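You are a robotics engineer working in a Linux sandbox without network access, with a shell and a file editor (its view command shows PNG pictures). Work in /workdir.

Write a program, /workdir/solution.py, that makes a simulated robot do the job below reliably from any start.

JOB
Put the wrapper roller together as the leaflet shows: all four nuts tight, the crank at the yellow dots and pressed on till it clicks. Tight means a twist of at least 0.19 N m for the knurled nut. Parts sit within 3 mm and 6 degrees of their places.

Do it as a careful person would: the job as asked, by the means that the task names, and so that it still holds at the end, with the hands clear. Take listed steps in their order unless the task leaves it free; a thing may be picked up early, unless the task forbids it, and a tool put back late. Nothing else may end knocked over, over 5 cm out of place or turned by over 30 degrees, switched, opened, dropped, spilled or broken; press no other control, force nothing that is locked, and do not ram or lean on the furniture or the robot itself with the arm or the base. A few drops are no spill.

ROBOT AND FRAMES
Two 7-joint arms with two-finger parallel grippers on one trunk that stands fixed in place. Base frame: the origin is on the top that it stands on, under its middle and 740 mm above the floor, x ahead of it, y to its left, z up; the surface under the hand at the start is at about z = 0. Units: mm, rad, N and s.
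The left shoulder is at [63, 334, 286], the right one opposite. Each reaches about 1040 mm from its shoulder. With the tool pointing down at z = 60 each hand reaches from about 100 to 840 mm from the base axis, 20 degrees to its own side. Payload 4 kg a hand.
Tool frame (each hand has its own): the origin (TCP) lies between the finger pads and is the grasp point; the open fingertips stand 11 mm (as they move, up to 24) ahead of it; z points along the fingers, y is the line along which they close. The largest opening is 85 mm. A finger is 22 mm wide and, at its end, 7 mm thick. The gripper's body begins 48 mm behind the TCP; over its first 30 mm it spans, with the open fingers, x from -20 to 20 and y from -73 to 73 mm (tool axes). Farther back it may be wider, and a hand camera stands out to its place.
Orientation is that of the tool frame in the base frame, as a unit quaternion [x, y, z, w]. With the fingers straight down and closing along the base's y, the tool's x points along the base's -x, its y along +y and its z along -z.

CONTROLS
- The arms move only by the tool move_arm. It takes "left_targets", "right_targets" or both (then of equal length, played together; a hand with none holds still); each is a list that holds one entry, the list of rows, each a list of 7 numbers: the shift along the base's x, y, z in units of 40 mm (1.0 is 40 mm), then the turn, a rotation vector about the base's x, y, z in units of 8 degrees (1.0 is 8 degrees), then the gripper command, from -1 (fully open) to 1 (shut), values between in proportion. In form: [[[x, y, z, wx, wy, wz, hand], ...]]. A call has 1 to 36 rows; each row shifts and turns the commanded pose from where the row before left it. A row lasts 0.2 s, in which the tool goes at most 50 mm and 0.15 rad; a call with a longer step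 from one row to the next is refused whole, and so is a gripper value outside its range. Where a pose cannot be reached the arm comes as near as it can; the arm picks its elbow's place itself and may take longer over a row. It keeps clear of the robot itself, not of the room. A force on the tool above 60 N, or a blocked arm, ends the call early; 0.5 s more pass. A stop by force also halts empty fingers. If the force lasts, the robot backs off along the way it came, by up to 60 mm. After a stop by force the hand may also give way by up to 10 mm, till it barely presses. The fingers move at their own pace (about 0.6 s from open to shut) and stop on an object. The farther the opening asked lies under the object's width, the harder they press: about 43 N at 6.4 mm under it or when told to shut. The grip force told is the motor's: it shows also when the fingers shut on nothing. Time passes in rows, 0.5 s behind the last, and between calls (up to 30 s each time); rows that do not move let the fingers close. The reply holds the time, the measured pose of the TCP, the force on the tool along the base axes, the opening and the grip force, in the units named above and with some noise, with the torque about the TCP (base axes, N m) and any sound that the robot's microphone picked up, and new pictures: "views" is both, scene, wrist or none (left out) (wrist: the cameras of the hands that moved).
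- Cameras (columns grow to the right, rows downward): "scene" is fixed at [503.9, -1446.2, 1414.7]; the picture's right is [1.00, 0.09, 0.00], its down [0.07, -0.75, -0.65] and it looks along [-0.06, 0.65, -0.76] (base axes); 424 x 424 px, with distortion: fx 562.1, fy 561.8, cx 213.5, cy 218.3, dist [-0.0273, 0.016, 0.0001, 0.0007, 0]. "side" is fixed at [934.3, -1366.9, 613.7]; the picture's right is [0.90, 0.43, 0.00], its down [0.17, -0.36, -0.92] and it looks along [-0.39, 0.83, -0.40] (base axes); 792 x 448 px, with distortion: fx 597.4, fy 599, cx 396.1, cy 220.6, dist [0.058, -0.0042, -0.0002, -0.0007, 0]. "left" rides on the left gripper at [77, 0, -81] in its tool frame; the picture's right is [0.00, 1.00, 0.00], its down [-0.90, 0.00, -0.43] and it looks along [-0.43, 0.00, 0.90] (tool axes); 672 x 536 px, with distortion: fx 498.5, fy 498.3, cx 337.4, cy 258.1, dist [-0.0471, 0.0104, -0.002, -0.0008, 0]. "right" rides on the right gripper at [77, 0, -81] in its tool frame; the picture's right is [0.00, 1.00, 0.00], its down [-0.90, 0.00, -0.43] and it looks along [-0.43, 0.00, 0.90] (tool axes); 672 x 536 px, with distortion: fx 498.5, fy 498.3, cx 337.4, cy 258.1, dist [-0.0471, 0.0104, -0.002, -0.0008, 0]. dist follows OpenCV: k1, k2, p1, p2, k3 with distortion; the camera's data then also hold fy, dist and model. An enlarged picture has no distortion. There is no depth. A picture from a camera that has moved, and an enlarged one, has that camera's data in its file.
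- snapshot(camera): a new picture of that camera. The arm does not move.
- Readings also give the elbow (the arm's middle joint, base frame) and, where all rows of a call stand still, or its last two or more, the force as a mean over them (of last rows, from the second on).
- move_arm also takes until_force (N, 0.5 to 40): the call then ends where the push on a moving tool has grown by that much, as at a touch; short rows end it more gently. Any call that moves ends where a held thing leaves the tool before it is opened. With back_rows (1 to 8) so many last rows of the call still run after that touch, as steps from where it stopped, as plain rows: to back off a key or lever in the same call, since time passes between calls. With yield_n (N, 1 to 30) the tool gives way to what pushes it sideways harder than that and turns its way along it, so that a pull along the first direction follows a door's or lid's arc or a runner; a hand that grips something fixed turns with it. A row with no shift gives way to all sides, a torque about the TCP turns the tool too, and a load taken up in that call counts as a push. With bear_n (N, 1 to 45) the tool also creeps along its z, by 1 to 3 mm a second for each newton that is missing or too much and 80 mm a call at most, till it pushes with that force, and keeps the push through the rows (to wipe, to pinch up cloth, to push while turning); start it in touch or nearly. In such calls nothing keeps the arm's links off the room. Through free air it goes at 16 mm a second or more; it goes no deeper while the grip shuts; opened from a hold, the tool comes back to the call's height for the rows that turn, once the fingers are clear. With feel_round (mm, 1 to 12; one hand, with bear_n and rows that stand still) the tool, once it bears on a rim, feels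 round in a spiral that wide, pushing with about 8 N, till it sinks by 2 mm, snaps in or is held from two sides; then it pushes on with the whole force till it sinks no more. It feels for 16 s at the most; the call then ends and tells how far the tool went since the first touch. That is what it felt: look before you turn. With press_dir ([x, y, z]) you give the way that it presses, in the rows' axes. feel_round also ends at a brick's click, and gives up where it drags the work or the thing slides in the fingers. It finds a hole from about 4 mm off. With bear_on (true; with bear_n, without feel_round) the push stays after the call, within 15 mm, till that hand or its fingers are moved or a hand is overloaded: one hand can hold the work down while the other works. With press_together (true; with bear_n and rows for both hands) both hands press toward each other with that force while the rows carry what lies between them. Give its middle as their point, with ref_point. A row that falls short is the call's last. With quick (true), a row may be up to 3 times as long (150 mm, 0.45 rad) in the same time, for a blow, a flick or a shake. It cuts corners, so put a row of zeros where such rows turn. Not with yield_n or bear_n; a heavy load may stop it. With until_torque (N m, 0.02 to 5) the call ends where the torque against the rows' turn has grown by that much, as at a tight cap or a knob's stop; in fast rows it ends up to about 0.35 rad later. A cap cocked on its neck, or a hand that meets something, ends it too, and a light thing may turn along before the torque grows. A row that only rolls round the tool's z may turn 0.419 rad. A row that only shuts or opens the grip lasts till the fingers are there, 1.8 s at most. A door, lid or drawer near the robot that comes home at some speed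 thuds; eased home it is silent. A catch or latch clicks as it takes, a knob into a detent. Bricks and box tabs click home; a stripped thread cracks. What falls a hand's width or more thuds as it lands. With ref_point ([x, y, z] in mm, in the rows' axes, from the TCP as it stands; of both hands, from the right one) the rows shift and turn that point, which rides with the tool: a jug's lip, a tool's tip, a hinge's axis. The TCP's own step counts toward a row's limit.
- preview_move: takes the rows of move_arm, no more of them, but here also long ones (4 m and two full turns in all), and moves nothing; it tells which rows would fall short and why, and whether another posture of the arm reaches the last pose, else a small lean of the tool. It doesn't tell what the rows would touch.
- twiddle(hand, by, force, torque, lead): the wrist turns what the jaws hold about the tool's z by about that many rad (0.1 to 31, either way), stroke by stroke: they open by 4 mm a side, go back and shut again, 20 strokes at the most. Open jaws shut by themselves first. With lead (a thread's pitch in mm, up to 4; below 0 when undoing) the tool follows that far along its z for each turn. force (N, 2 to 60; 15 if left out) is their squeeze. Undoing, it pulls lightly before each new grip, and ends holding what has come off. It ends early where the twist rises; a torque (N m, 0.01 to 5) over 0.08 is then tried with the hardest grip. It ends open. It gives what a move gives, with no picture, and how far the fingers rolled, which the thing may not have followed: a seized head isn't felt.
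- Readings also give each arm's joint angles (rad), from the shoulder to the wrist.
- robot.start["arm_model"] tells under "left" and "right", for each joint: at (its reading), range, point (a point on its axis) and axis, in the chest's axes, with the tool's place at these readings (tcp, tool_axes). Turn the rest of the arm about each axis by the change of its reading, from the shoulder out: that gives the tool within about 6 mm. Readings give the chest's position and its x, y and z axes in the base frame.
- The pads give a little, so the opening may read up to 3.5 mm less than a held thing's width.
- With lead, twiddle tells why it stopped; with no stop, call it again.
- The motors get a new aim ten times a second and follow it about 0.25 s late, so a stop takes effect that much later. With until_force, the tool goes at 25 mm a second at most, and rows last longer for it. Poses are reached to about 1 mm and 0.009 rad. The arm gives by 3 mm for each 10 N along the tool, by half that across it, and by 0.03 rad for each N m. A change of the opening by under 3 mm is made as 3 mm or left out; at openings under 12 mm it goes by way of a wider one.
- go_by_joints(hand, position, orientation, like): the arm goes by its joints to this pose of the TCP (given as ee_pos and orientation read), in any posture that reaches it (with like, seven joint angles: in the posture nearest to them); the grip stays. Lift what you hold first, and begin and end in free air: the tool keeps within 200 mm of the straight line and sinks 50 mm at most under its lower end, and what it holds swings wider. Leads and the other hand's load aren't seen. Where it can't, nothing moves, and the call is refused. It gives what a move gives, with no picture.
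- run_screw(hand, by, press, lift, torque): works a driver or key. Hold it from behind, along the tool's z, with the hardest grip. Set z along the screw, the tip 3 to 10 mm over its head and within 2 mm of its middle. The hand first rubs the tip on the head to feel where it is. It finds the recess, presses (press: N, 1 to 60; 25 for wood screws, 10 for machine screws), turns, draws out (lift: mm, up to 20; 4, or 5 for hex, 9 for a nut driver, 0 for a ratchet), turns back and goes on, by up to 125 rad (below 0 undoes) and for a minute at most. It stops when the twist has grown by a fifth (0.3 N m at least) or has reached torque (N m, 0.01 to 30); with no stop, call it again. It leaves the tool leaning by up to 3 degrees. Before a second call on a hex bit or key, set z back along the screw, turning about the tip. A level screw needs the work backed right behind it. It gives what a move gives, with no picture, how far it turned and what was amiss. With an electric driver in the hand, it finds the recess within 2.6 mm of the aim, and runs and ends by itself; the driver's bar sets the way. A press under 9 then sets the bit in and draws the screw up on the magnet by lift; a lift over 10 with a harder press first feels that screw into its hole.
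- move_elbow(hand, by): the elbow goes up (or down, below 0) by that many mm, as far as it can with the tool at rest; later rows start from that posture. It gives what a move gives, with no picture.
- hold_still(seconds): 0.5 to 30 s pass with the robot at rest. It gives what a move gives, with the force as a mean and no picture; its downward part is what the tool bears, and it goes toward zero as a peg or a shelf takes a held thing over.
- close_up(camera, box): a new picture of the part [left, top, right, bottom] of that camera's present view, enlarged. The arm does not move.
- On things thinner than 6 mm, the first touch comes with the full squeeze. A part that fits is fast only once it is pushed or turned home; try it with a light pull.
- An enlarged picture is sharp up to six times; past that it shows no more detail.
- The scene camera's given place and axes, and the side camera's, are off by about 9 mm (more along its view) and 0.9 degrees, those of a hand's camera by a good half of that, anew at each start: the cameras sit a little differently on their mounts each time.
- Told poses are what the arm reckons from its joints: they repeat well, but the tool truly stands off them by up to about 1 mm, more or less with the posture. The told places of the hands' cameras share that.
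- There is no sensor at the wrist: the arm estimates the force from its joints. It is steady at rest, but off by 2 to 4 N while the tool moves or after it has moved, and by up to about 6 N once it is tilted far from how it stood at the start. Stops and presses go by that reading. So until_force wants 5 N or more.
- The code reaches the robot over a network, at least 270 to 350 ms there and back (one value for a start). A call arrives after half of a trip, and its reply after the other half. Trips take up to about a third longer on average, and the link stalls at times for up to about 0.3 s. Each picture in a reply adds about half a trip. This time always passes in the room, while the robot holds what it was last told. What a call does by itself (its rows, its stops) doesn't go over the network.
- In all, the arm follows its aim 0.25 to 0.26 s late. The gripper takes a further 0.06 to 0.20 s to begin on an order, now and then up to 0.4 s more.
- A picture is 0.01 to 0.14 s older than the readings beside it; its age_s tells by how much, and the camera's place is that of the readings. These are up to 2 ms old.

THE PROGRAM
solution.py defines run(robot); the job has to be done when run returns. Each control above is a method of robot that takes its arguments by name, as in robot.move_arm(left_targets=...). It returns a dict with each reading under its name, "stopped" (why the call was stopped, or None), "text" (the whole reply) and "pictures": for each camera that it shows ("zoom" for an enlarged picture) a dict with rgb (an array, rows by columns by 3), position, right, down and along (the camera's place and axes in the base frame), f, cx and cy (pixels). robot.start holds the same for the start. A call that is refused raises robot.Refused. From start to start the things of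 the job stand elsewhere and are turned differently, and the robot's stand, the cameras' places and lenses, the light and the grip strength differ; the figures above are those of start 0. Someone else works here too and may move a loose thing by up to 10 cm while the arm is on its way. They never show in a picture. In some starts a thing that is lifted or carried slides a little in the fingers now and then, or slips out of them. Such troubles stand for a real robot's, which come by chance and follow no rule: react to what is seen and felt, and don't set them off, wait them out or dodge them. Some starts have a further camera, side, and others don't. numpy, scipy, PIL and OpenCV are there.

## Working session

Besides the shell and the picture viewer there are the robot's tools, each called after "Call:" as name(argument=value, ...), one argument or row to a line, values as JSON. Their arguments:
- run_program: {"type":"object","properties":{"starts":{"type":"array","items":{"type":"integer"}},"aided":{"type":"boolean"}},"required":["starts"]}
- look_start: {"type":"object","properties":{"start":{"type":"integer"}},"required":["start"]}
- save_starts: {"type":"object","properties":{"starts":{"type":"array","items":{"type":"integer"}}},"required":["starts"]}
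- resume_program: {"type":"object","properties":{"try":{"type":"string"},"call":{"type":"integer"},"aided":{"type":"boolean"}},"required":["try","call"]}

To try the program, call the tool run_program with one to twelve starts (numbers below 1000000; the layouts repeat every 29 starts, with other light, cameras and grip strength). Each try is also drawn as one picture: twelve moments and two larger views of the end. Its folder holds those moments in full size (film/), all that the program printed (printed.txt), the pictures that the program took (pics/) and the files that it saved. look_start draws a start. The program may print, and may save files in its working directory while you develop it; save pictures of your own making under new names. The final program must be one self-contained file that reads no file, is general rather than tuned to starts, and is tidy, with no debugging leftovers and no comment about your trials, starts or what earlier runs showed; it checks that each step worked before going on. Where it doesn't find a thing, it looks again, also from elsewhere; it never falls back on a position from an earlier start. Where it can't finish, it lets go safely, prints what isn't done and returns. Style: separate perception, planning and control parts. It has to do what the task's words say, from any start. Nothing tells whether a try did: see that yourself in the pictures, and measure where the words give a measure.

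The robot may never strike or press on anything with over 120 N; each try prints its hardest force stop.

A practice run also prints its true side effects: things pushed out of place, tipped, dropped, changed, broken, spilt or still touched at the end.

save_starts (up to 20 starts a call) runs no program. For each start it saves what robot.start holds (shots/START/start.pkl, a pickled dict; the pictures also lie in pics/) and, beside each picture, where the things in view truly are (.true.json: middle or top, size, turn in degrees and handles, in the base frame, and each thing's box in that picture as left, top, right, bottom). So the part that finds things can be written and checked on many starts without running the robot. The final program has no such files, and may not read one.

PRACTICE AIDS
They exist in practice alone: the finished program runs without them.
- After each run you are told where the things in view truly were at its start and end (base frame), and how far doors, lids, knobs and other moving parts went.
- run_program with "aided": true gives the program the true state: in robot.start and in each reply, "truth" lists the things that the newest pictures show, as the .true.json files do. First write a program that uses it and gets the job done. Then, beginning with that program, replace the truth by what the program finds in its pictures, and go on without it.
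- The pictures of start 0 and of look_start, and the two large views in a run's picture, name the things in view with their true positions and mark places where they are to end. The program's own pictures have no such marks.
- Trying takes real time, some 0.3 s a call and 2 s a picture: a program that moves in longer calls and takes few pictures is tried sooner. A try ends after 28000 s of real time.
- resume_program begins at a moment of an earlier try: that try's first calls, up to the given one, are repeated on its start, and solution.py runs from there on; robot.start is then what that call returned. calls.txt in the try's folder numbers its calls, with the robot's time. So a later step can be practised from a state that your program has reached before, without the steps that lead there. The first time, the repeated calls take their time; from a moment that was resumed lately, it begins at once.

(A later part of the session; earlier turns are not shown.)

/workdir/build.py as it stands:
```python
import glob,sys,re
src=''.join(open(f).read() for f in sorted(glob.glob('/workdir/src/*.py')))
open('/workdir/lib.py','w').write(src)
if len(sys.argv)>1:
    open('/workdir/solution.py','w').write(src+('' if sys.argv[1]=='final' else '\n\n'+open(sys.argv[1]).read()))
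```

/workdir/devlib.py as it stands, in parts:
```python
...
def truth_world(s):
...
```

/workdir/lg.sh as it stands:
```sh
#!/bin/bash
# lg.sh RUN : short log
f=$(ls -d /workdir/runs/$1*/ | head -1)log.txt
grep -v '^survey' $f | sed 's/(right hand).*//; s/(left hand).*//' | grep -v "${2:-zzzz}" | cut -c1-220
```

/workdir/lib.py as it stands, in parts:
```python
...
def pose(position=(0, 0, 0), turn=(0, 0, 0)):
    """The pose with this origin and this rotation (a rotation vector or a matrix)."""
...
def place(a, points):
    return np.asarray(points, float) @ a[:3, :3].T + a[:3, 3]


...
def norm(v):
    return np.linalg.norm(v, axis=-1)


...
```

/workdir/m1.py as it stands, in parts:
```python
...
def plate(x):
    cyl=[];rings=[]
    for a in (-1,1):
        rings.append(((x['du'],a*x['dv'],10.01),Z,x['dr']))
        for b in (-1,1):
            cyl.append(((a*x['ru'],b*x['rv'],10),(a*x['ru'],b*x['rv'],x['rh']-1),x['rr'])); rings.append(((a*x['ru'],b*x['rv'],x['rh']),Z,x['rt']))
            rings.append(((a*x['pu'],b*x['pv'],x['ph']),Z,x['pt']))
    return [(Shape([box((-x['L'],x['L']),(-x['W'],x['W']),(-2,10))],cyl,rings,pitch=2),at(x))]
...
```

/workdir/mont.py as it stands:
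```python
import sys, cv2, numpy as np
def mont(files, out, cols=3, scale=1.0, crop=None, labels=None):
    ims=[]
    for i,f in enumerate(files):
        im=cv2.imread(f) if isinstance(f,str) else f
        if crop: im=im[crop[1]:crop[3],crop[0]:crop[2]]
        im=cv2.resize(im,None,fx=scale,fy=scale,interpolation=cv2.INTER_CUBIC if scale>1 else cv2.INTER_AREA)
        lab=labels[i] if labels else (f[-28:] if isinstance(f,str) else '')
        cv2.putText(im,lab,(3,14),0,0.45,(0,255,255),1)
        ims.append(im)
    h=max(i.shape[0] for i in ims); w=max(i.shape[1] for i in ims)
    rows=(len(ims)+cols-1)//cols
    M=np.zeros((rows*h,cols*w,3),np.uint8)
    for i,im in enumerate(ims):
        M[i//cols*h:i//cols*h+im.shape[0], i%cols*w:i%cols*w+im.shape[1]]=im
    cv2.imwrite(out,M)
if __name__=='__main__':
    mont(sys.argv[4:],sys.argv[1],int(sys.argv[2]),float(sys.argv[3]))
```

```bash
cd /workdir && cat src/c_perception.py; cat e0.py e1.py; cat devlib.py
```

```text
# ======================================================================================
# PERCEPTION: models fitted to the edges in the hand camera's pictures
# ======================================================================================

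@dataclass(eq=False)
class Body:
    """A shape at a pose in the base frame."""
    shape: Shape
    pose: np.ndarray
    kind: str = ""

    def centre(self):
        return place(self.pose, self.shape.centre)

    def corners(self):
        return place(self.pose, self.shape.corners)

    def at(self, new_pose):
        return Body(self.shape, new_pose, self.kind)

    def hides(self, eye, points, margin=-0.15):
        back, rays = inverse(self.pose), unit(points - eye)
        hidden = norm(np.cross(rays, self.centre - eye)) < self.shape.radius + 2 * abs(margin)
        if hidden.any():
            hidden[hidden] = self.shape.hides(place(back, eye), place(back, points[hidden]), margin)
        return hidden

    def distance(self, points):
        return self.shape.distance(place(inverse(self.pose), points))

    def gap_to(self, other, most=30.0):
        """The distance to another body, as far as it is under the most that matters."""
        small, large = sorted((self, other), key=lambda body: body.shape.radius)
        if norm(small.centre - large.centre) > small.shape.radius + large.shape.radius + most:
            return most
        relative = inverse(large.pose) @ small.pose
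        if (large.shape.distance(place(relative, small.shape.middles)) - small.shape.radii).min() > most:
            return most
        return min(most, large.shape.distance(place(relative, small.shape.skin)).min())

    def overlaps(self, other):
        return self.gap_to(other, 0.0) < -2.5


def told_camera(picture):
    u, _, vt = np.linalg.svd(np.array([picture["right"], picture["down"], picture["along"]], float).T)
    return pose(picture["position"], u @ vt)


class View:
    """A picture, where it was taken from, and the hand that stood before the lens."""

    def __init__(self, picture, mount_error, hand):
        self.rgb = np.asarray(picture["rgb"])
        self.size = np.array(self.rgb.shape[1::-1])
        self.told = told_camera(picture)
        self.mount_error = mount_error
        self.hand = hand
        self.focal = np.array([picture["f"], picture.get("fy") or picture["f"]])
        self.middle = np.array([picture["cx"], picture["cy"]])
        self.bend = np.zeros(5) if picture.get("dist") is None else np.asarray(picture["dist"], float)

    @property
    def camera(self):
        return self.told @ self.mount_error

    @property
    def eye(self):
        return self.camera[:3, 3]

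    def scale(self, point):
        """Pixels for each mm at a point."""
        return self.focal[0] / max((point - self.eye) @ self.camera[:3, 2], 20)

    def project(self, points):
        local = place(inverse(self.camera), points)
        x, y = np.clip(local[..., :2] / np.maximum(local[..., 2:], 1), -1.5, 1.5).T
        k1, k2, p1, p2, k3 = self.bend
        r = x * x + y * y
        gain = 1 + r * (k1 + r * (k2 + r * k3))
        bent = [x * gain + 2 * p1 * x * y + p2 * (r + 2 * x * x), y * gain + p1 * (r + 2 * y * y) + 2 * p2 * x * y]
        return np.array(bent).T * self.focal + self.middle

    def cast(self, pixels, height):
        """Where the rays through pixels meet a level plane."""
        flat = (np.asarray(pixels, float).reshape(-1, 1, 2) - self.middle) / self.focal
        flat = cv2.undistortPoints(flat, np.eye(3), self.bend).reshape(-1, 2)
        rays = np.c_[flat, np.ones(len(flat))] @ self.camera[:3, :3].T
        return self.eye + rays * ((height - self.eye[2]) / np.minimum(rays[:, 2], -0.05))[:, None]

    def contains(self, pixels, border=3):
        return ((pixels >= border) & (pixels < self.size - border)).all(-1)

    def shows(self, points, blockers=()):
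        """Which points lie in the picture with nothing known before them."""
        seen = self.contains(self.project(points))
        for body, margin in [(self.hand, 0.8)] + [(body, -0.15) for body in blockers]:
            if seen.any():
                seen[seen] = ~body.hides(self.eye, points[seen], margin)
        return seen

    def silhouette(self, body):
        mask = np.zeros(self.rgb.shape[:2], np.uint8)
        for piece in body.shape.pieces:
            points = place(body.pose, piece)
            if ((points - self.eye) @ self.camera[:3, 2]).min() > 10:
                cv2.fillConvexPoly(mask, cv2.convexHull(np.round(self.project(points)).astype(np.int32)), 1)
        return mask > 0

    def smooth(self):
        return cv2.GaussianBlur(self.rgb.astype(np.float32), (0, 0), 0.8)

    def slopes(self):
        return [cv2.Sobel(self.smooth, cv2.CV_32F, dx, 1 - dx, scale=1 / 8) for dx in (1, 0)]

    def grain(self):
        """The slope that the picture's noise alone gives."""
        return max(0.5, float(np.median(norm(self.slopes[0][::3, ::3]))))

    def edge_maps(self):
        """For each of eight directions, how clearly an edge with that normal passes each pixel."""
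        gx, gy = self.slopes
        ways = [(np.float32(np.cos(a)), np.float32(np.sin(a))) for a in np.arange(8) * np.pi / 8]
        return [np.clip(((norm(gx * c + gy * s) - 1.5 * norm(gy * c - gx * s)) / self.grain - 1) / 5, 0, 1)
                for c, s in ways]

    def trace(self, body, blockers=(), everywhere=False):
        """The body's edge samples in sight: points, their pixels and the edges' normals in the picture."""
        points, directions = body.shape.edges(place(inverse(body.pose), self.eye))
        points, directions = place(body.pose, points), directions @ body.pose[:3, :3].T
        seen = norm(np.cross(directions, unit(points - self.eye))) > 0.2
        if not everywhere:
            seen &= self.shows(points, blockers)
        points, directions = points[seen], directions[seen]
        pixels = self.project(points)
        along = unit(self.project(points + 0.1 * directions) - pixels)
        return points, pixels, along[:, ::-1] * (-1, 1)

    def nearest_edges(self, pixels, normals, reach):
        """For each sample, the offset along its normal to the likeliest edge, and a weight from 0 to 1."""
        steps = np.arange(-np.ceil(reach) - 1, np.ceil(reach) + 2)
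        along = normals[:, ::-1] * (1, -1)
        line = pixels[:, None] + steps[:, None] * normals[:, None]
        gx, gy = [sum(cv2.remap(slope, (line + k * along[:, None]).astype(np.float32), None, cv2.INTER_LINEAR)
                      for k in (-1.5, 0, 1.5)) / 3 for slope in self.slopes]
        nx, ny = normals.T[..., None, None]
        strength = norm(gx * nx + gy * ny)
        aligned = np.maximum(strength - 1.5 * norm(gy * nx - gx * ny), 0)
        before, here, after = strength[:, :-2], strength[:, 1:-1], strength[:, 2:]
        peaks = aligned[:, 1:-1] * ((here >= before) & (here >= after))
        best = (np.sqrt(peaks) * np.exp(-0.5 * (steps[1:-1] / (0.6 * reach + 0.5)) ** 2)).argmax(1)
        a, b, c, peak = (table[np.arange(len(best)), best] for table in (before, here, after, peaks))
        offsets = steps[1:-1][best] + np.clip(0.5 * (a - c) / np.minimum(a - 2 * b + c, -1e-6), -1, 1)
        return offsets, np.clip((peak / self.grain - 1) / 5, 0, 1)

    def pulls(self, body, reach, blockers=()):
        """How the picture pulls on each edge sample: points, pixels per mm of shift, offsets, weights."""
        points, pixels, normals = self.trace(body, blockers)
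        if not len(points):
            return points, points, np.zeros(0), np.zeros(0)
        offsets, weights = self.nearest_edges(pixels, normals, reach)
        gains = np.array([((self.project(points + 0.01 * axis) - pixels) * normals).sum(1) / 0.01 for axis in (X, Y, Z)])
        return points, gains.T, offsets, weights

    def support(self, body, blockers=()):
        """The share of the body's edges in sight that the picture bears out; each direction counts alike."""
        _, pixels, normals = self.trace(body, blockers)
        if not len(pixels):
            return 0.0
        slack = max(1.3, 0.45 * self.scale(body.centre))
        offsets, weights = self.nearest_edges(pixels, normals, slack + 1)
        alike = (np.abs(normals @ normals.T) > 0.92).mean(1)
        return float(np.average(weights * (np.abs(offsets) < slack), weights=1 / (alike + 0.08)))

    def sight(self, body, blockers=()):
        """The share of the edges on the body's near side that are in sight."""
        return float(self.shows(self.trace(body, everywhere=True)[0], blockers).mean())


ON_TABLE = np.array([20, 20, 1e-3, 1e-5, 1e-5, 0.5])


def refine(views, body, leeway=ON_TABLE, reach=3.0, blockers=(), axes=np.eye(3), rounds=6):
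    """Fit a body to the edges in some views.

    leeway tells how far it may plausibly shift along and turn about the given axes; reach (mm) how far
    the edges are sought at first.
    """
    about, total = body.centre, np.zeros(6)
    to_base = np.kron(np.eye(2), axes)
    for share in np.linspace(0, 1, rounds):
        matrix = np.diag(8.0 / leeway ** 2)
        vector = -matrix @ total
        for view in views:
            pixels = max(reach * view.scale(about), 2.0) ** (1 - share) * 2.0 ** share
            points, gains, offsets, weights = view.pulls(body, pixels, blockers)
            rows = np.c_[gains, np.cross(points - about, gains)] @ to_base
            weights = weights / (1 + (offsets / (0.4 * pixels)) ** 2)
            matrix += rows.T @ (rows * weights[:, None])
            vector += rows.T @ (offsets * weights)
        step = np.linalg.solve(matrix, vector)
        total += step
        body = body.at(nudged(body.pose, to_base @ step, about))
    return body


def find_dots(view):
    """Pixels of the flat yellow spots that are as large and as round as the plate's dots."""
    r, g, b = view.smooth.transpose(2, 0, 1) + 1
    mask = ((g - b) / r > 0.25) & (g / r > 0.62) & (g / r < 1.05) & (g > 70)
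    count, labels, stats, _ = cv2.connectedComponentsWithStats(mask.astype(np.uint8))
    dots = []
    for index in np.flatnonzero((stats[:, 4] > 60) & (stats[:, 4] < 6000)):
        pixels = np.argwhere(labels == index)[:, ::-1]
        spread = 2 * np.sqrt(np.linalg.eigvalsh(np.cov(view.cast(pixels, PLATE_TOP)[:, :2].T)))
        if 6.8 < spread[0] and spread[1] < min(10.5, 1.2 * spread[0]):
            dots.append(pixels.mean(0))
    return dots


def find_plate(view, blockers=()):
    """The plate, from its two dots and its edges, or None."""
    spots = [view.cast(dot, PLATE_TOP)[0] for dot in find_dots(view)]
    found = []
    for first, second in itertools.permutations(spots, 2):
        if abs(norm(second - first) - norm(DOTS[1] - DOTS[0])) < 9:
            turn = spin(Z, np.arctan2(*(second - first)[1::-1]) - np.pi / 2)
            guess = Body(PLATE, pose((first + second) / 2 - place(turn, DOTS.mean(0))) @ turn, "plate")
            loose = refine([view], guess, np.array([20, 20, 10, 0.02, 0.02, 0.5]), 5, blockers, rounds=8)
            found.append((view.support(loose, blockers), len(found), guess))
    return max(found)[2] if found and max(found)[0] > 0.3 else None


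def calibrate(views, plate):
    """How the camera truly sits on its mount, and the plate, from views of the plate from many sides."""
    leeway = np.array([6, 6, 6, 0.012, 0.012, 0.012, 30, 30, 0.3, 0.2])

    def apply(values):
        for view in views:
            view.mount_error = pose(values[:3], values[3:6])
        return plate.at(pose(values[6:9]) @ plate.pose @ spin(Z, values[9]))

    sightings = [(view, dot) for view in views for dot in find_dots(view)]

    def dot_errors(values):
        dots = place(apply(values).pose, DOTS)
        errors = [min(view.project(dots) - dot, key=norm) for view, dot in sightings]
        return np.concatenate(errors + [values / leeway])

    values = least_squares(dot_errors, np.zeros(10), x_scale=leeway, loss="soft_l1").x
    for reach in (6, 5, 4, 3, 2.5, 2, 2):
        body = apply(values)
        matrix = np.diag(8.0 / leeway ** 2)
        vector = -matrix @ values
        for view in views:
            points, gains, offsets, weights = view.pulls(body, reach)
            axes = view.camera[:3, :3]
            rows = np.c_[-gains @ axes, -np.cross(points - view.eye, gains) @ axes,
                         gains, np.cross(points - body.pose[:3, 3], gains)[:, 2]]
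            weights = weights / (1 + (offsets / (0.4 * reach)) ** 2)
            matrix += rows.T @ (rows * weights[:, None])
            vector += rows.T @ (offsets * weights)
        values = values + np.linalg.solve(matrix, vector)
    plate = apply(values)
    return views[0].mount_error, plate
world=job.world; hand=job.hand; arm=hand.arm
def snd(): return [(k,v) for k,v in arm.reading.items() if not k.startswith(('left','right','chest','text','pict','time','truth')) and v]
def side(p,r=45):
    pic=robot.start['pictures']['side']; v=View(pic,np.eye(4),None); x,y=v.project(p)
    return robot.close_up(camera='side',box=[int(x-r),int(y-r),int(x+r),int(y+r)])
P=lambda: place(inverse(world.plate.pose),(arm.tool@hand.load.pose)[:3,3])
F=lambda: world.plate.pose[:3,:3].T@arm.read('wrist_force')
world=job.world; hand=job.hand; arm=hand.arm
def snd(): return [(k,v) for k,v in arm.reading.items() if not k.startswith(('left','right','chest','text','pict','time','truth')) and v]
def side(p,r=45):
    pic=robot.start['pictures']['side']; v=View(pic,np.eye(4),None); x,y=v.project(p)
    return robot.close_up(camera='side',box=[int(x-r),int(y-r),int(x+r),int(y+r)])
P=lambda: place(inverse(world.plate.pose),(arm.tool@hand.load.pose)[:3,3])
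F=lambda: world.plate.pose[:3,:3].T@arm.read('wrist_force')
job.do(STEPS[14]); step=STEPS[16]
plans=[(*p,b) for b in world.loose if b.kind=='crank' for p in [hand.planner.direct(b,step,world.bodies(b))] if p]
_,grasp,body=min(plans,key=lambda p:p[0])
hand.pick(body,grasp); turn=hand.present(step)
goal,way=hand.line_up(step,turn,step.entry+5)
S=place(world.plate.pose,(120,0,50))
left=hand.push(goal,way,[(-4,1)],6); log(P(),snd())
if left>12: arm.feel(way,3,5); log(P(),snd())
def tr():
    r=robot.snapshot(camera='side'); return [(t['name'],place(inverse(world.plate.pose),t['centre']),t['yaw'],t['tilt']) for t in r['truth'] if t['name'] in('crank','drive roller')]
for f in (8,11,14,17,20,23,26,29):
    t=robot.last['time_s']; arm._play([[0.0]*6+[arm.command]]*3,bear_n=f,press_dir=(-way).tolist()); s=snd(); log(f,P(),F(),arm.read('torque'),arm.gap,rotation_between(goal,arm.tool)/DEG,s,tr())
    if s: log(arm.reading['text'][-300:]); break
arm.rest(); log(P(),F()); arm.aim=arm.tool; side(S,40); hand.inspect_load(hand.view())
for k in range(10):
    arm.follow([pose(2*way)@arm.aim],5); s=snd(); arm.rest(); log(P(),F(),s,tr())
    if F()[0]<-6: break
side(S,40)
hand.load=None; arm.open_to(45); log(snd(),tr()); arm.follow([pose(60*Z)@arm.aim],15); log(snd())
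for k in range(3): arm.rest(1); log(tr())
side(S,40); hand.view()
import json,cv2,pickle,numpy as np
from lib import *
np.set_printoptions(precision=2,suppress=True,linewidth=170)
def loadpic(f):
    d=json.load(open(f[:-4]+'.json')); d['rgb']=cv2.imread(f)[:,:,::-1].copy(); return d
def draw(view,bodies,img=None,s=1,col=(0,255,0),blockers=()):
    if img is None: img=cv2.resize(view.rgb[:,:,::-1].copy(),None,fx=s,fy=s,interpolation=cv2.INTER_CUBIC)
    for b in bodies:
        _,px,_=view.trace(b,blockers)
        for x,y in (px+.5)*s-.5:
            img[int(round(y)),int(round(x))]=col
    return img
import glob
from mont import mont
def survey(r):
    d=pickle.load(open(glob.glob(f'runs/{r}/survey.pkl')[0],'rb'))
    vs=[View(s['pic'],d['err'],Body(finger_shape(85),s['tool'])) for s in d['shots']]
    return d,vs,Body(PLATE,d['plate'],'plate')
RUNS=['011_start10','012_start2','012_start25','012_start28','013_start0','013_start5','013_start13','013_start6','013_start20']
TRUTH=pickle.load(open('/workdir/truth.pkl','rb'))
NAME={'side frame':'frame','bridge bar':'bar','bearing block':'block','dough ramp':'ramp','knurled nut':'nut','crank':'crank','drive roller':'drive roller','pressure roller':'pressure roller'}
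def truth_bodies(s):
    out=[]
    for t in TRUTH[s%29]:
        k=NAME[t['name']]
        if k in('crank','drive roller','pressure roller'): continue
        out.append(Body(PARTS[k].shape,pose((*t['centre'][:2],0),(0,0,t['yaw']*DEG)),k))
    return out
def crop(view,body,size=160,others=(),pad=1.5):
    c=view.project(body.centre); r=body.shape.radius*view.scale(body.centre)*pad; s=size/(2*r)
    A=np.array([[s,0,size/2-s*c[0]],[0,s,size/2-s*c[1]]])
    im=cv2.warpAffine(view.rgb[:,:,::-1].copy(),A,(size,size),flags=cv2.INTER_CUBIC)
    for b,col in [(body,(0,255,0))]+[(o,(255,0,255)) for o in others]:
        for x,y in view.trace(b)[1]@A[:,:2].T+A[:,2]:
            if 0<=x<size-1 and 0<=y<size-1: im[int(round(y)),int(round(x))]=col
    return im
def truth_world(s):
    st=pickle.load(open(f'/workdir/shots/{s}/start.pkl','rb')); K=Kinematics(st,'right')
    stand=Body(stand_shape([K.shoulder,Kinematics(st,'left').shoulder]),np.eye(4),'stand')
    R={NAME[t['name']]:t for t in TRUTH[s]}; a,b=np.array(R['drive roller']['centre']),np.array(R['pressure roller']['centre'])
    c=place(spin(Z,45*DEG),(a+b)/2); u=round((c[0]-25)/50)*50+25; v=round((c[1]-167-30)/50)*50+30
    plate=Body(PLATE,spin(Z,-45*DEG)@pose((u,v,0)),'plate'); yaw=spin(Z,(R['drive roller']['yaw']-90)*DEG)
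    room=[stand,Body(CRADLE,pose((*((a+b)/2)[:2],0))@yaw,'cradle'),Body(LEAFLET,plate.pose@pose((0,255,0)),'leaflet'),Body(WALL,plate.pose@pose((0,255,0)),'wall')]
    loose=truth_bodies(s)+[Body(PARTS[k].shape,pose(R[k]['centre'])@yaw,k) for k in ('drive roller','pressure roller')]
    return K,World(room,plate,loose)
SH={'plate':PLATE,'cradle':CRADLE,'leaflet':LEAFLET,'wall':WALL,**{k:p.shape for k,p in PARTS.items()}}
class CK:
    def __init__(s,path,side='right'):
        s.d=d=pickle.load(open('/workdir/runs/'+path,'rb')); s.dir='/workdir/runs/'+path.split('/')[0]; s.side=side
        s.err=d['hands'][side]['err']; dec=lambda e:e and Body(SH[e[0]],e[1],e[0])
        s.world=World([dec(e) for e in d['room']],dec(d['plate']),[dec(e) for e in d['loose']],{k:dec(e) for k,e in d['fitted'].items()})
        s.mount=inverse(Arm(type('R',(),{'start':d['start']}),side).tool)@told_camera(d['start']['pictures'][side]); s.load=dec(d['hands'][side]['load']); s.grey=d['grey']
    def view(s,n,gap=85):
        pic=loadpic(n if isinstance(n,str) else f'{s.dir}/pics/{n:03d}_{s.side}.png'); return View(pic,s.err,Body(finger_shape(gap),told_camera(pic)@inverse(s.mount)))
```

```bash
cd /workdir && ls runs; for r in 019 020 021 022 023; do echo == $r; ./lg.sh $r | tail -32 | cut -c1-260; done
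```

```text
003_start6
004_start6
005_start10
006_start10
007_start10
008_start10
009_start10
009_start25
010_start10
011_start10
012_start0
012_start13
012_start2
012_start25
012_start28
012_start5
013_start0
013_start13
013_start20
013_start5
013_start6
014_start10
015_start10
016_start10
017_start10
018_start10
019_start10
020_start10
021_start10
022_start10
023_start10
024_start10
025_start10
026_start10
027_start10
028_start10
== 019
[(np.float64(0.3890708833558531), array([ 504.54, -625.01,    6.8 ])), (np.float64(0.38907088354325303), array([ 599.93, -615.08,    6.8 ]))]
Traceback (most recent call last):
  File "solution.py", line 1630, in run
    if CFG.get('extra'): exec(open('/workdir/'+CFG['extra']).read(),dict(globals(),job=job,robot=robot))
                         ~~~~^^^^^^^^^^^^^^^^^^^^^^^^^^^^^^^^^^^^^^^^^^^^^^^^^^^^^^^^^^^^^^^^^^^^^^^^^^^
  File "<string>", line 5, in <module>
  File "solution.py", line 1350, in pick
    if not self.travel(arm.kinematics.within_reach(backed(body.pose @ grasp.tool, 65), 6)):
           ~~~~~~~~~~~^^^^^^^^^^^^^^^^^^^^^^^^^^^^^^^^^^^^^^^^^^^^^^^^^^^^^^^^^^^^^^^^^^^^
  File "solution.py", line 1289, in travel
    self.move(route)
    ~~~~~~~~~^^^^^^^
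  File "solution.py", line 1280, in move
    raise Setback(f"the {self.side} arm did not get there ({stopped})")
<run_path>.Setback: the right arm did not get there (None)

== 020
   plate [ 0.04 -0.05 -0.01] [-0.02 -0.04  0.02] 0.8
  line up [0.34 0.51 1.32] [0.84 0.17 0.1 ]
call 496 [-85.22 -29.65 133.78] [-0.36  0.04 -0.17  2.37 -0.11  0.78  2.1 ]
   stopped stopped in row 12 
  pushed [-0.36 -0.2  10.28] [0.02 0.18 0.08] [-0.3 -0.5  2.6] [-0.07 -0.18  0.02]
[-85.29 -30.   124.98]
== CHECKPOINT n call 501 t 897.0 real 31
[-92.48 -32.87 123.22] 24.0 the grip shut on nothing 0.0 [-0.23  0.07 -0.04  2.4  -0.12  0.72  0.54] [ 0.7 -2.5  1. ] [ 0.2  -0.03  0.03] {'stopped': 'the grip shut on nothing', 'time_s': 921.0, 'fingers rolled': 4.712, 
time_s: 921.0
left_ee_pos: [311.0, 69.5, 969.3]
left_orientation: [-0.066, 0.678, -0.571, 0.457]
left_wrist_force: [0.6, -3.1, -0.6]
left_mean force: [0.51, -3.04, -0.71]
left_torque: [0.13, 0.09, 0.29]
left_finger_gap: 85.2
left_gripper_force: 0.0
left_joint angles: [0.812, -0.3, 0.002, 0.901, 0.012, 0.899, 2.143]
left_elbow: [-22.0, 423.8, 688.0]
right_ee_pos: [274.5, -344.9, 153.8]
right_orientation: [0.99, 0.13, -0.005, -0.044]
right_wrist_force: [0.7, -2.5, 1.0]
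right_mean force: [0.61, -2.36, 1.46]
right_torque: [0.2, -0.03, 0.03]
right_finger_gap: 0.0
right_gripper_force: 24.1
right_joint angles: [-0.227, 0.065, -0.038, 2.395, -0.119, 0.723, 0.543]
right_elbow: [85.0, -341.0, 706.1]
chest position: [-0.1, -0.1, 285.8]
chest axes: [[1.0, 0.0, 0.0], [0.0, 1.0, 0.0], [0.0, 0.0, 1.0]]
fingers rolled: 4.712
strokes: 2
stopped: the grip shut on nothing
== 021
  pick nut [ 503.76 -623.64    6.65] off [-0.79  1.37 -0.  ] 0.0 support 0.91 lean 0
  gap 23.6 29.2 [-0.1 -1.6  2.9]
  load [-0.61 -0.1   0.7 ] [ 0.15 -1.19  0.  ] 0.86 23.6
   plate [0.03 0.02 0.07] [-0.02 -0.06  0.02] 0.77
  line up [-0.6   1.16 -8.8 ] [1.42 0.05 0.08]
  load [ 0.08 -0.03 -0.08] [0.13 0.03 0.  ] 0.86 23.6
   plate [ 0.17 -0.03  0.06] [-0.02 -0.06  0.01] 0.78
  line up [-0.41  0.36 -0.28] [0.42 0.11 0.07]
call 493 [-84.38 -29.49 134.41] [-0.31  0.03 -0.21  2.39 -0.01  0.72  1.93]
   stopped stopped in row 16 
  pushed [-0.31 -0.65  5.68] [-0.6   0.03 -0.16] [ 0.8 -3.4  1.4] [-0.13  0.03  0.08]
[-84.65 -30.3  120.32]
== CHECKPOINT n call 499 t 894.0 real 35
[-85.58 -29.68 118.54] 48.2 None 36.0 [-0.08  0.06  0.05  2.44 -0.05  0.64 -0.58] [-0.9 -1.7  1. ] [ 0.05 -0.32  0.07] ingers rolled: 12.008
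strokes: 5
[-86.17 -29.96 116.65] 57.9 None 36.0 [-0.1   0.07  0.05  2.44 -0.07  0.64  0.02] [-2.5 -0.9  3.4] [-0.04 -0.53  0.07] ingers rolled: 12.008
strokes: 6
[-85.13 -29.12 114.84] 48.6 None 35.6 [ 0.11  0.07  0.25  2.45 -0.08  0.62 -2.55] [0.3 0.2 0.9] [-0.14 -0.12 -0.05] ingers rolled: 12.008
strokes: 5
[-86.61 -30.88 114.23] 34.5 the twist at the wrist rose to the torque asked for 36.0 [-0.09  0.07  0.04  2.45 -0.05  0.61  0.21] [-0.4 -1.3  1.7] [ 0.05 -0.26  0.04] ingers rolled: 1.85
strokes: 4
stopped: the twist at the wrist rose to the torque asked for
== 022
-1.5 13.21 0.02 [] []
-1.5 14.59 -0.03 [] []
2.5 12.62 0.0 [] []
2.5 10.21 0.03 [] []
2.5 7.8 0.12 [] []
2.5 5.16 0.13 [] []
2.5 2.75 0.1 [] []
2.5 0.12 0.09 [] []
2.5 -2.18 0.09 [] []
2.5 -4.81 0.12 [] []
2.5 -7.11 0.12 [] []
2.5 -9.88 0.05 [] []
2.5 -12.18 0.09 [] []
2.5 -14.72 0.0 [] []
2.5 -17.27 0.06 [] []
2.5 -19.94 0.11 [] []
2.5 -22.39 0.16 [] []
2.5 -24.87 0.1 [] []
2.5 -27.56 0.07 [] []
2.5 -30.18 0.02 [] []
2.5 -32.79 -0.15 [] []
2.5 -35.07 -0.01 [] []
2.5 -37.39 0.1 [] []
2.5 -39.71 0.19 [] []
2.5 -42.29 0.21 [] []
2.5 -44.65 0.09 [] []
2.5 -47.16 0.11 [] []
2.5 -49.78 0.19 [] []
2.5 -52.08 0.28 [] []
2.5 -54.8 0.21 [] []
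2.5 -57.42 0.15 [] []
2.5 -59.78 0.21 [] []
== 023
  pick nut [ 503.78 -623.63    6.65] off [-0.76  1.38 -0.  ] -0.0 support 0.88 lean 0
  gap 23.6 29.4 [-0.4 -0.3  2.1]
  load [-0.71 -0.15  0.85] [ 0.07 -0.96  0.  ] 0.87 23.6
   plate [ 0.02 -0.03  0.11] [-0.01 -0.05  0.  ] 0.74
  line up [ 0.04  0.93 -8.29] [1.4  0.35 0.06]
  load [ 0.01 -0.02  0.  ] [0.07 0.04 0.  ] 0.85 23.6
   plate [ 0.28  0.29 -0.11] [-0.02 -0.05  0.01] 0.78
  line up [ 0.1   0.07 -0.45] [ 0.04 -0.15  0.06]
   stopped stopped in row 6 
  pushed [-0.12 -0.86 -0.45] [-0.29  0.2  -0.06] [ 0.3 -4.4  1.9] [ 0.08 -0.02  0.03]
[-84.62 -30.35 120.18] [{'centre': [276.0, -346.0, 127.0], 'yaw': -149.0, 'tilt': 0, 'foot_top_z': [120.0, 134.0]}]
tw 17 0.08 [-84.59 -28.56 117.29] 64.6 -2.46 fingers rolled: 17.0; strokes: 6 [{'centre': [276.0, -346.0, 125.0], 'yaw': -41.0, 'tilt': 0, 'foot_top_z': [118.0, 132.0]}]
tw 17 0.08 [-84.37 -29.18 115.09] 72.2 -2.62 fingers rolled: 15.882; strokes: 6 [{'centre': [276.0, -346.0, 122.0], 'yaw': 129.0, 'tilt': 0, 'foot_top_z': [115.0, 129.0]}]
tw 3 0.08 [-84.37 -29.33 115.49] 24.1 -2.52 fingers rolled: 3.002; strokes: 3 [{'centre': [276.0, -346.0, 122.0], 'yaw': -42.0, 'tilt': 0, 'foot_top_z': [115.0, 129.0]}]
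tw 3 0.08 [-85.22 -29.54 115.09] 23.4 -1.24 fingers rolled: 1.641; strokes: 3; stopped: the twist at the wrist rose to the torque asked for [{'centre': [276.0, -346.0, 121.0], 'yaw': -148.0, 'tilt': 0, 'foot_top_z': [114
tw 2 0.1 [-85.21 -29.56 114.99] 11.8 -1.35 fingers rolled: 0.035; strokes: 2; stopped: the twist at the wrist rose to the torque asked for [{'centre': [276.0, -346.0, 121.0], 'yaw': -156.0, 'tilt': 0, 'foot_top_z': [114.
tw 2 0.15 [-85.26 -29.41 114.89] 11.9 -1.39 fingers rolled: 0.017; strokes: 2; stopped: the twist at the wrist rose to the torque asked for [{'centre': [276.0, -346.0, 121.0], 'yaw': -159.0, 'tilt': 0, 'foot_top_z': [114
tw 2 0.2 [-85.35 -29.17 114.79] 12.1 -1.48 fingers rolled: 0.035; strokes: 2; stopped: the twist at the wrist rose to the torque asked for [{'centre': [276.0, -346.0, 121.0], 'yaw': -164.0, 'tilt': 0, 'foot_top_z': [114.
tw 2 0.25 [-85.44 -28.99 114.69] 12.0 -1.52 fingers rolled: 0.035; strokes: 2; stopped: the twist at the wrist rose to the torque asked for [{'centre': [276.0, -346.0, 121.0], 'yaw': -167.0, 'tilt': 0, 'foot_top_z': [114
tw 2 0.3 [-85.32 -29.07 114.59] 12.1 -1.66 fingers rolled: 0.035; strokes: 2; stopped: the twist at the wrist rose to the torque asked for [{'centre': [276.0, -346.0, 121.0], 'yaw': -174.0, 'tilt': 0, 'foot_top_z': [114.
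tw 2 0.3 [-85.18 -28.84 114.39] 12.2 -1.74 fingers rolled: 0.017; strokes: 2; stopped: the twist at the wrist rose to the torque asked for [{'centre': [276.0, -346.0, 121.0], 'yaw': -176.0, 'tilt': 0, 'foot_top_z': [114.
tw 2 0.35 [-85.26 -28.55 113.99] 15.8 -1.78 fingers rolled: 0.977; strokes: 2; stopped: the twist at the wrist rose to the torque asked for [{'centre': [276.0, -346.0, 121.0], 'yaw': -177.0, 'tilt': 0, 'foot_top_z': [114
tw 2 0.4 [-85.04 -28.89 113.49] 25.2 -2.04 fingers rolled: 2.007; strokes: 3 [{'centre': [276.0, -346.0, 121.0], 'yaw': -179.0, 'tilt': 0, 'foot_top_z': [114.0, 128.0]}]
tw 2 0.5 [-84.91 -29.27 111.98] 24.9 -1.92 fingers rolled: 2.007; strokes: 3 [{'centre': [276.0, -346.0, 121.0], 'yaw': -180.0, 'tilt': 0, 'foot_top_z': [114.0, 128.0]}]
tw 2 0.7 [-84.96 -29.39 111.78] 23.7 -1.81 fingers rolled: 2.007; strokes: 3 [{'centre': [276.0, -346.0, 121.0], 'yaw': 162.0, 'tilt': 0, 'foot_top_z': [114.0, 128.0]}]
tw 2 1.0 [-85.3  -29.02 111.58] 23.3 -1.69 fingers rolled: 2.007; strokes: 3 [{'centre': [276.0, -346.0, 121.0], 'yaw': 162.0, 'tilt': 0, 'foot_top_z': [114.0, 128.0]}]
== CHECKPOINT n call 531 t 1266.0 real 281
```

```bash
cd /workdir && ./lg.sh 028 | tail -45; ls runs/028_start10; cat runs/028_start10/printed.txt | tail -30; grep -h twiddle runs/0{19,20,21,22,23}*/calls.txt | head -20
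```

```text
  line up [-1.83 -0.93 -0.63] [ 0.02 -0.37 -0.01]
  load [0.   0.08 0.13] [-0.15  0.03  0.03] 0.83 40.0
   plate [ 0.42  0.28 -0.03] [ 0.01 -0.01 -0.04] 0.66
  line up [0.81 0.71 0.14] [ 0.24 -0.01 -0.11]
  pushed [-0.61 -0.61 -2.64] [0.02 0.03 0.12] [ 0.7 -2.3 -0.1] [-0.09  0.12  0.08]
  pick crank [ 718.21 -491.05   10.  ] off [-0.57 -0.51 -0.  ] 0.27 support 0.66 lean 0
  gap 20.1 24.0 [-0.5 -1.9  1.9]
  load [-0.48 -0.1  -0.35] [-0.35 -0.44  0.17] 0.67 20.1
   guide [ 0.83 -0.02 -0.04] [ 0.08  0.06 -0.06] 0.57
   plate [-0.3   0.38 -0.  ] [0.02 0.   0.  ] 0.63
  line up [ -4.01   4.73 -91.43] [-0.28 -0.83  0.04]
  load [ 0.06 -0.03 -0.21] [-0.28  0.16  0.02] 0.69 20.1
   guide [ 0. -0. -0.] [0.01 0.   0.02] 0.0
   plate [ 0.25 -0.54 -0.27] [0.01 0.   0.02] 0.55
  line up [-0.28 -0.1  -0.31] [ 0.43 -0.22  0.19]
  pushed [-0.4   1.21  0.91] [-0.62  0.05  0.02] [ 2.8 -4.2  1. ] [ 0.02 -0.31  0.22]
[103.2    0.6   62.61] []
8 [103.16   0.6   62.62] [ 8.13 -0.33  0.  ] [-0.02 -0.32  0.22] 20.1 [-0.71 -0.16  0.17] [] [('drive roller', array([ 1.75,  1.36, 62.33]), 42.0, 90)]
11 [102.66   0.77  63.02] [10.11 -0.47 -0.8 ] [-0.05 -0.44  0.27] 20.1 [-0.8  -0.37  0.17] [] [('drive roller', array([ 1.75,  1.36, 62.33]), 34.0, 90)]
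14 [101.94   0.65  63.08] [14.28 -0.39  0.6 ] [ 0.04 -0.42  0.39] 20.1 [-1.04 -0.65  0.38] [] [('drive roller', array([ 1.75,  1.36, 62.33]), 44.0, 90)]
17 [100.69   1.18  62.99] [14.   -0.53 -0.1 ] [-0.11 -0.63  0.44] 20.1 [-1.17 -0.96  0.38] [('heard', 'snap')] [('drive roller', array([ 1.75,  1.36, 62.33]), 44.0, 90)]
er_force: 24.2
right_joint angles: [-0.101, 0.597, 0.246, 1.883, -0.216, 0.656, -0.304]
right_elbow: [296.0, -360.1, 633.0]
right joints allow a turn about the tool's z of: [3.491, -4.538]
chest position: [-0.1, -0.1, 285.8]
chest axes: [[1.0, 0.0, 0.0], [0.0, 1.0, 0.0], [0.0, 0.0, 1.0]]
heard: snap
[100.69   1.18  62.99] [13.65 -0.46  0.  ]
  load [1.29 0.48 0.  ] [ 0.48 -0.5  -0.86] 0.72 20.1
[102.18   0.6   62.96] [12.66 -1.03  0.9 ] [] [('drive roller', array([ 1.75,  1.36, 62.33]), 45.0, 90)]
[102.39   0.6   62.9 ] [ 8.91 -0.83  1.8 ] [] [('drive roller', array([ 1.75,  1.36, 62.33]), 45.0, 90)]
[102.42   0.51  62.99] [ 7.29 -0.9   0.5 ] [] [('drive roller', array([ 1.75,  1.36, 62.33]), 45.0, 90)]
[102.43   0.56  62.98] [ 3.4  -1.26  1.7 ] [] [('drive roller', array([ 1.75,  1.36, 62.33]), 46.0, 90)]
[102.65   0.39  62.78] [ 1.98 -0.7   2.9 ] [] [('drive roller', array([ 1.75,  1.36, 62.33]), 49.0, 90)]
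[103.16  -0.01  62.56] [-1.7  -0.29  4.2 ] [] [('drive roller', array([ 2.46,  0.66, 62.33]), -141.0, 90)]
[104.46  -0.2   62.66] [-2.26 -0.01  4.8 ] [] [('drive roller', array([ 3.88,  0.66, 62.33]), -138.0, 90)]
[107.11  -0.4   62.51] [-2.47 -1.92  2.8 ] [] [('drive roller', array([ 6.  ,  1.37, 62.33]), -137.0, 90)]
[108.31  -0.18  62.41] [-2.4  -1.84  3.3 ] [] [('drive roller', array([ 7.41,  1.38, 62.33]), -137.0, 90)]
[108.95  -0.07  62.6 ] [-4.1  -2.27  4.4 ] [] [('drive roller', array([ 8.12,  0.67, 62.33]), -148.0, 90)]
[] [('drive roller', array([ 7.41,  1.38, 62.33]), -135.0, 90)]
[]
[('drive roller', array([ 7.41,  1.38, 62.33]), -135.0, 90)]
[('drive roller', array([ 7.41,  1.38, 62.33]), -135.0, 90)]
[('drive roller', array([ 7.41,  1.38, 62.33]), -135.0, 90)]
calls.txt
film
film.png
log.txt
pics
printed.txt
solution.py
502 921.0 s twiddle
500 942.2 s twiddle
502 1000.1 s twiddle
504 1048.7 s twiddle
506 1083.2 s twiddle
495 951.2 s twiddle
496 1021.9 s twiddle
497 1082.7 s twiddle
502 961.3 s twiddle
504 1033.5 s twiddle
506 1057.6 s twiddle
508 1081.0 s twiddle
510 1092.8 s twiddle
512 1104.7 s twiddle
514 1116.8 s twiddle
516 1128.8 s twiddle
518 1140.9 s twiddle
520 1153.1 s twiddle
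522 1168.9 s twiddle
524 1194.1 s twiddle
```

```bash
cd /workdir && for d in runs/012* runs/013* runs/018*; do echo $d $(ls -l --time-style=+%T $d/pics | sed -n '2p;$p' | awk '{print $6}') $(ls -l --time-style=+%T $d | awk '{print $7"@"$6}' | tr '\n' ' ' | cut -c1-200); done; ./lg.sh 018 | grep -E 'CHECK|STEP'; python3 t4.py 2>&1 | tail -32; cat t4.py
```

```text
runs/012_start0 00:00:00 00:00:00 @ calls.txt@00:00:00 film@00:32:08 film.png@00:00:00 pics@00:32:04 printed.txt@00:32:05 solution.py@00:31:57
runs/012_start13 00:00:00 00:00:00 @ calls.txt@00:00:00 film@00:32:09 film.png@00:00:00 pics@00:32:06 printed.txt@00:32:06 solution.py@00:31:59
runs/012_start2 00:00:00 00:00:00 @ calls.txt@00:00:00 film@00:32:39 film.png@00:00:00 pics@00:32:34 printed.txt@00:32:34 solution.py@00:31:49 survey.pkl@00:32:34
runs/012_start25 00:00:00 00:00:00 @ calls.txt@00:00:00 film@00:32:44 film.png@00:00:00 pics@00:32:39 printed.txt@00:32:39 solution.py@00:31:49 survey.pkl@00:32:39
runs/012_start28 00:00:00 00:00:00 @ calls.txt@00:00:00 film@00:32:46 film.png@00:00:00 pics@00:32:41 printed.txt@00:32:41 solution.py@00:31:48 survey.pkl@00:32:41
runs/012_start5 00:00:00 00:00:00 @ calls.txt@00:00:00 film@00:31:59 film.png@00:00:00 pics@00:31:55 printed.txt@00:31:55 solution.py@00:31:49
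runs/013_start0 00:00:00 00:00:00 @ calls.txt@00:00:00 film@00:35:04 film.png@00:00:00 pics@00:34:58 printed.txt@00:34:58 solution.py@00:34:11 survey.pkl@00:34:58
runs/013_start13 00:00:00 00:00:00 @ calls.txt@00:00:00 film@00:35:01 film.png@00:00:00 pics@00:34:56 printed.txt@00:34:56 solution.py@00:34:11 survey.pkl@00:34:56
runs/013_start20 00:00:00 00:00:00 @ calls.txt@00:00:00 film@00:35:05 film.png@00:00:00 pics@00:35:00 printed.txt@00:35:00 solution.py@00:34:12 survey.pkl@00:35:00
runs/013_start5 00:00:00 00:00:00 @ calls.txt@00:00:00 film@00:35:16 film.png@00:00:00 pics@00:35:11 printed.txt@00:35:11 solution.py@00:34:20 survey.pkl@00:35:11
runs/013_start6 00:00:00 00:00:00 @ calls.txt@00:00:00 film@00:35:22 film.png@00:00:00 pics@00:35:17 printed.txt@00:35:17 solution.py@00:34:11 survey.pkl@00:35:17
runs/018_start10 00:00:00 00:00:00 @ calls.txt@00:00:00 ck_10.pkl@01:42:31 ck_7.pkl@01:40:38 ck_8.pkl@01:41:00 ck_9.pkl@01:41:43 film@01:42:48 film.png@00:00:00 log.txt@01:42:31 pics@01:42:09 printed.txt@01:36:11 solution.py@01:36:11
STEP upper dotted block
== CHECKPOINT 7 call 348 t 610.8 real 266
STEP pressure roller
== CHECKPOINT 8 call 378 t 660.0 real 288
STEP plain bar
== CHECKPOINT 9 call 420 t 744.1 real 331
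STEP dotted bar
== CHECKPOINT 10 call 468 t 842.5 real 379
from devlib import *
import sys,time
for s in map(int,sys.argv[1:]):
    K,W=truth_world(s); P=Planner(K,W); out=[]; t0=time.time()
    for step in STEPS:
        c=[b for b in W.loose if b.kind==step.kind]
        if not c: continue
        plans=[(p[0],i,p[1]) for i,b in enumerate(c) for p in [P.direct(b,step,W.bodies(b))] if p]
        if plans:
            cost,i,g=min(plans); b=c[i]; t=b.pose@g.tool; lean=np.arccos(-t[2,2])/DEG
            if cost>1 or lean>1: out.append(f'{step.kind[:5]}:{cost:.1f}/{lean:.0f}/{g.opening-g.width:.0f}')
        else:
            rs=[(b,g) for b in c for g in [P.relay(b,step)] if g]
            if rs: b,g=rs[0]; t=b.pose@g.tool; out.append(f'RELAY {step.kind}/{np.arccos(-t[2,2])/DEG:.0f}')
            else: b=c[0]; out.append(f'FAIL {step.name} {b.centre[:2]} r={norm((b.centre-K.shoulder)[:2]):.0f}')
        W.loose.remove(b); W.fitted[step.name]=b.at(W.plate.pose@step.seat)
    print(s,f'{time.time()-t0:.0f}s',' '.join(out),flush=True)
```

```bash
cd /workdir && export OMP_NUM_THREADS=1 OPENBLAS_NUM_THREADS=1 && python3 build.py && (python3 t4.py $(seq 0 14) > /tmp/a.txt 2>&1 & python3 t4.py $(seq 15 28) > /tmp/b.txt 2>&1; wait; cat /tmp/a.txt /tmp/b.txt); python3 - <<'E'
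from devlib import *
for s in range(29):
    K,W=truth_world(s); 
    r=[norm((place(W.plate.pose,(x,y,0))-K.shoulder)[:2]) for x in(-85,85) for y in (-30,30)]
    print(s,W.plate.pose[:2,3].round(),K.shoulder.round(),np.round(r),len(W.loose))
E
```

```text
Still running in the background as job /tmp/bash_jobs.1000/6cf47d15a403 (pid 4713).
```

```bash
cat /tmp/a.txt /tmp/b.txt; uptime
```

```text
0 8s frame:0.8/10/20 RELAY block/20 bar:0.7/10/20 RELAY nut/10 RELAY nut/32
1 6s frame:0.6/10/20 RELAY block/45 bar:1.2/20/20 RELAY nut/20 ramp:0.8/10/20
2 3s block:1.4/32/20 bar:1.6/32/20 RELAY nut/20 RELAY ramp/45
3 5s block:1.4/32/20 RELAY block/20 ramp:0.8/10/20
4 7s block:1.2/20/20 RELAY nut/20 ramp:0.8/10/20
5 3s RELAY block/45 RELAY bar/32 RELAY nut/32 ramp:0.8/10/20
6 10s frame:0.7/10/20 RELAY block/45 block:1.4/32/20 RELAY block/20 RELAY nut/20 ramp:0.8/10/20
7 8s bar:1.8/32/20 RELAY nut/32 RELAY nut/10 ramp:0.8/10/20
8 19s RELAY block/20 block:0.7/10/14 FAIL upper dotted block [ 457. -357.] r=398 RELAY nut/20 RELAY nut/20
9 7s RELAY block/45 RELAY block/45 RELAY nut/10 ramp:1.2/20/20 RELAY ramp/32
10 3s frame:1.0/10/14 bar:0.7/10/20 bar:1.6/32/20 RELAY nut/10 ramp:0.8/10/20
11 6s frame:1.1/20/20 RELAY block/55 RELAY nut/32
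12 10s RELAY block/0 bar:1.4/20/20 RELAY nut/20 RELAY nut/10 ramp:0.8/10/20
13 4s block:1.1/20/20 RELAY nut/20 RELAY nut/10 ramp:0.8/10/20
14 5s block:1.1/20/20 block:1.7/32/20 RELAY nut/32 RELAY nut/10 ramp:0.6/10/20
15 5s frame:0.7/10/20 block:1.1/20/20 RELAY block/45 RELAY nut/32 RELAY nut/32
16 6s block:0.4/10/20 block:2.1/32/20 ramp:0.8/10/20
17 9s frame:1.2/20/20 block:0.9/20/20 bar:0.7/10/20 bar:1.3/20/20 RELAY nut/20 RELAY nut/10 ramp:1.3/20/20
18 6s frame:0.7/10/20 block:1.6/32/20 RELAY block/32 bar:1.4/20/20 RELAY nut/10
19 8s RELAY block/10 RELAY nut/32 RELAY nut/20
20 17s frame:0.9/20/20 block:0.7/10/14 block:1.7/32/14 RELAY nut/20 ramp:0.8/10/20
21 21s frame:0.7/10/14 block:0.4/10/20 FAIL dotted bar [ 633. -296.] r=574 RELAY nut/10 ramp:0.8/10/20
22 7s RELAY block/20 bar:1.1/10/20 RELAY nut/10 ramp:0.8/10/20
23 6s frame:1.1/20/20 RELAY block/45 RELAY nut/32 RELAY nut/10 ramp:0.8/10/20 ramp:1.3/10/14
24 7s frame:0.7/10/20 block:0.6/10/20 block:1.4/32/20 bar:1.7/20/9 RELAY nut/32
25 338s frame:0.9/20/20 frame:1.2/20/20 RELAY bar/45 RELAY nut/10 FAIL front ramp [215.  60.] r=420
26 3s block:1.7/32/14 bar:1.6/32/20 RELAY nut/32
27 8s frame:0.9/10/20 block:0.5/10/20 RELAY block/10 bar:0.7/10/20 bar:2.2/32/20 RELAY nut/45 ramp:0.8/10/20
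 04:03:36 up  4:05,  0 users,  load average: 1.01, 0.97, 0.58
```

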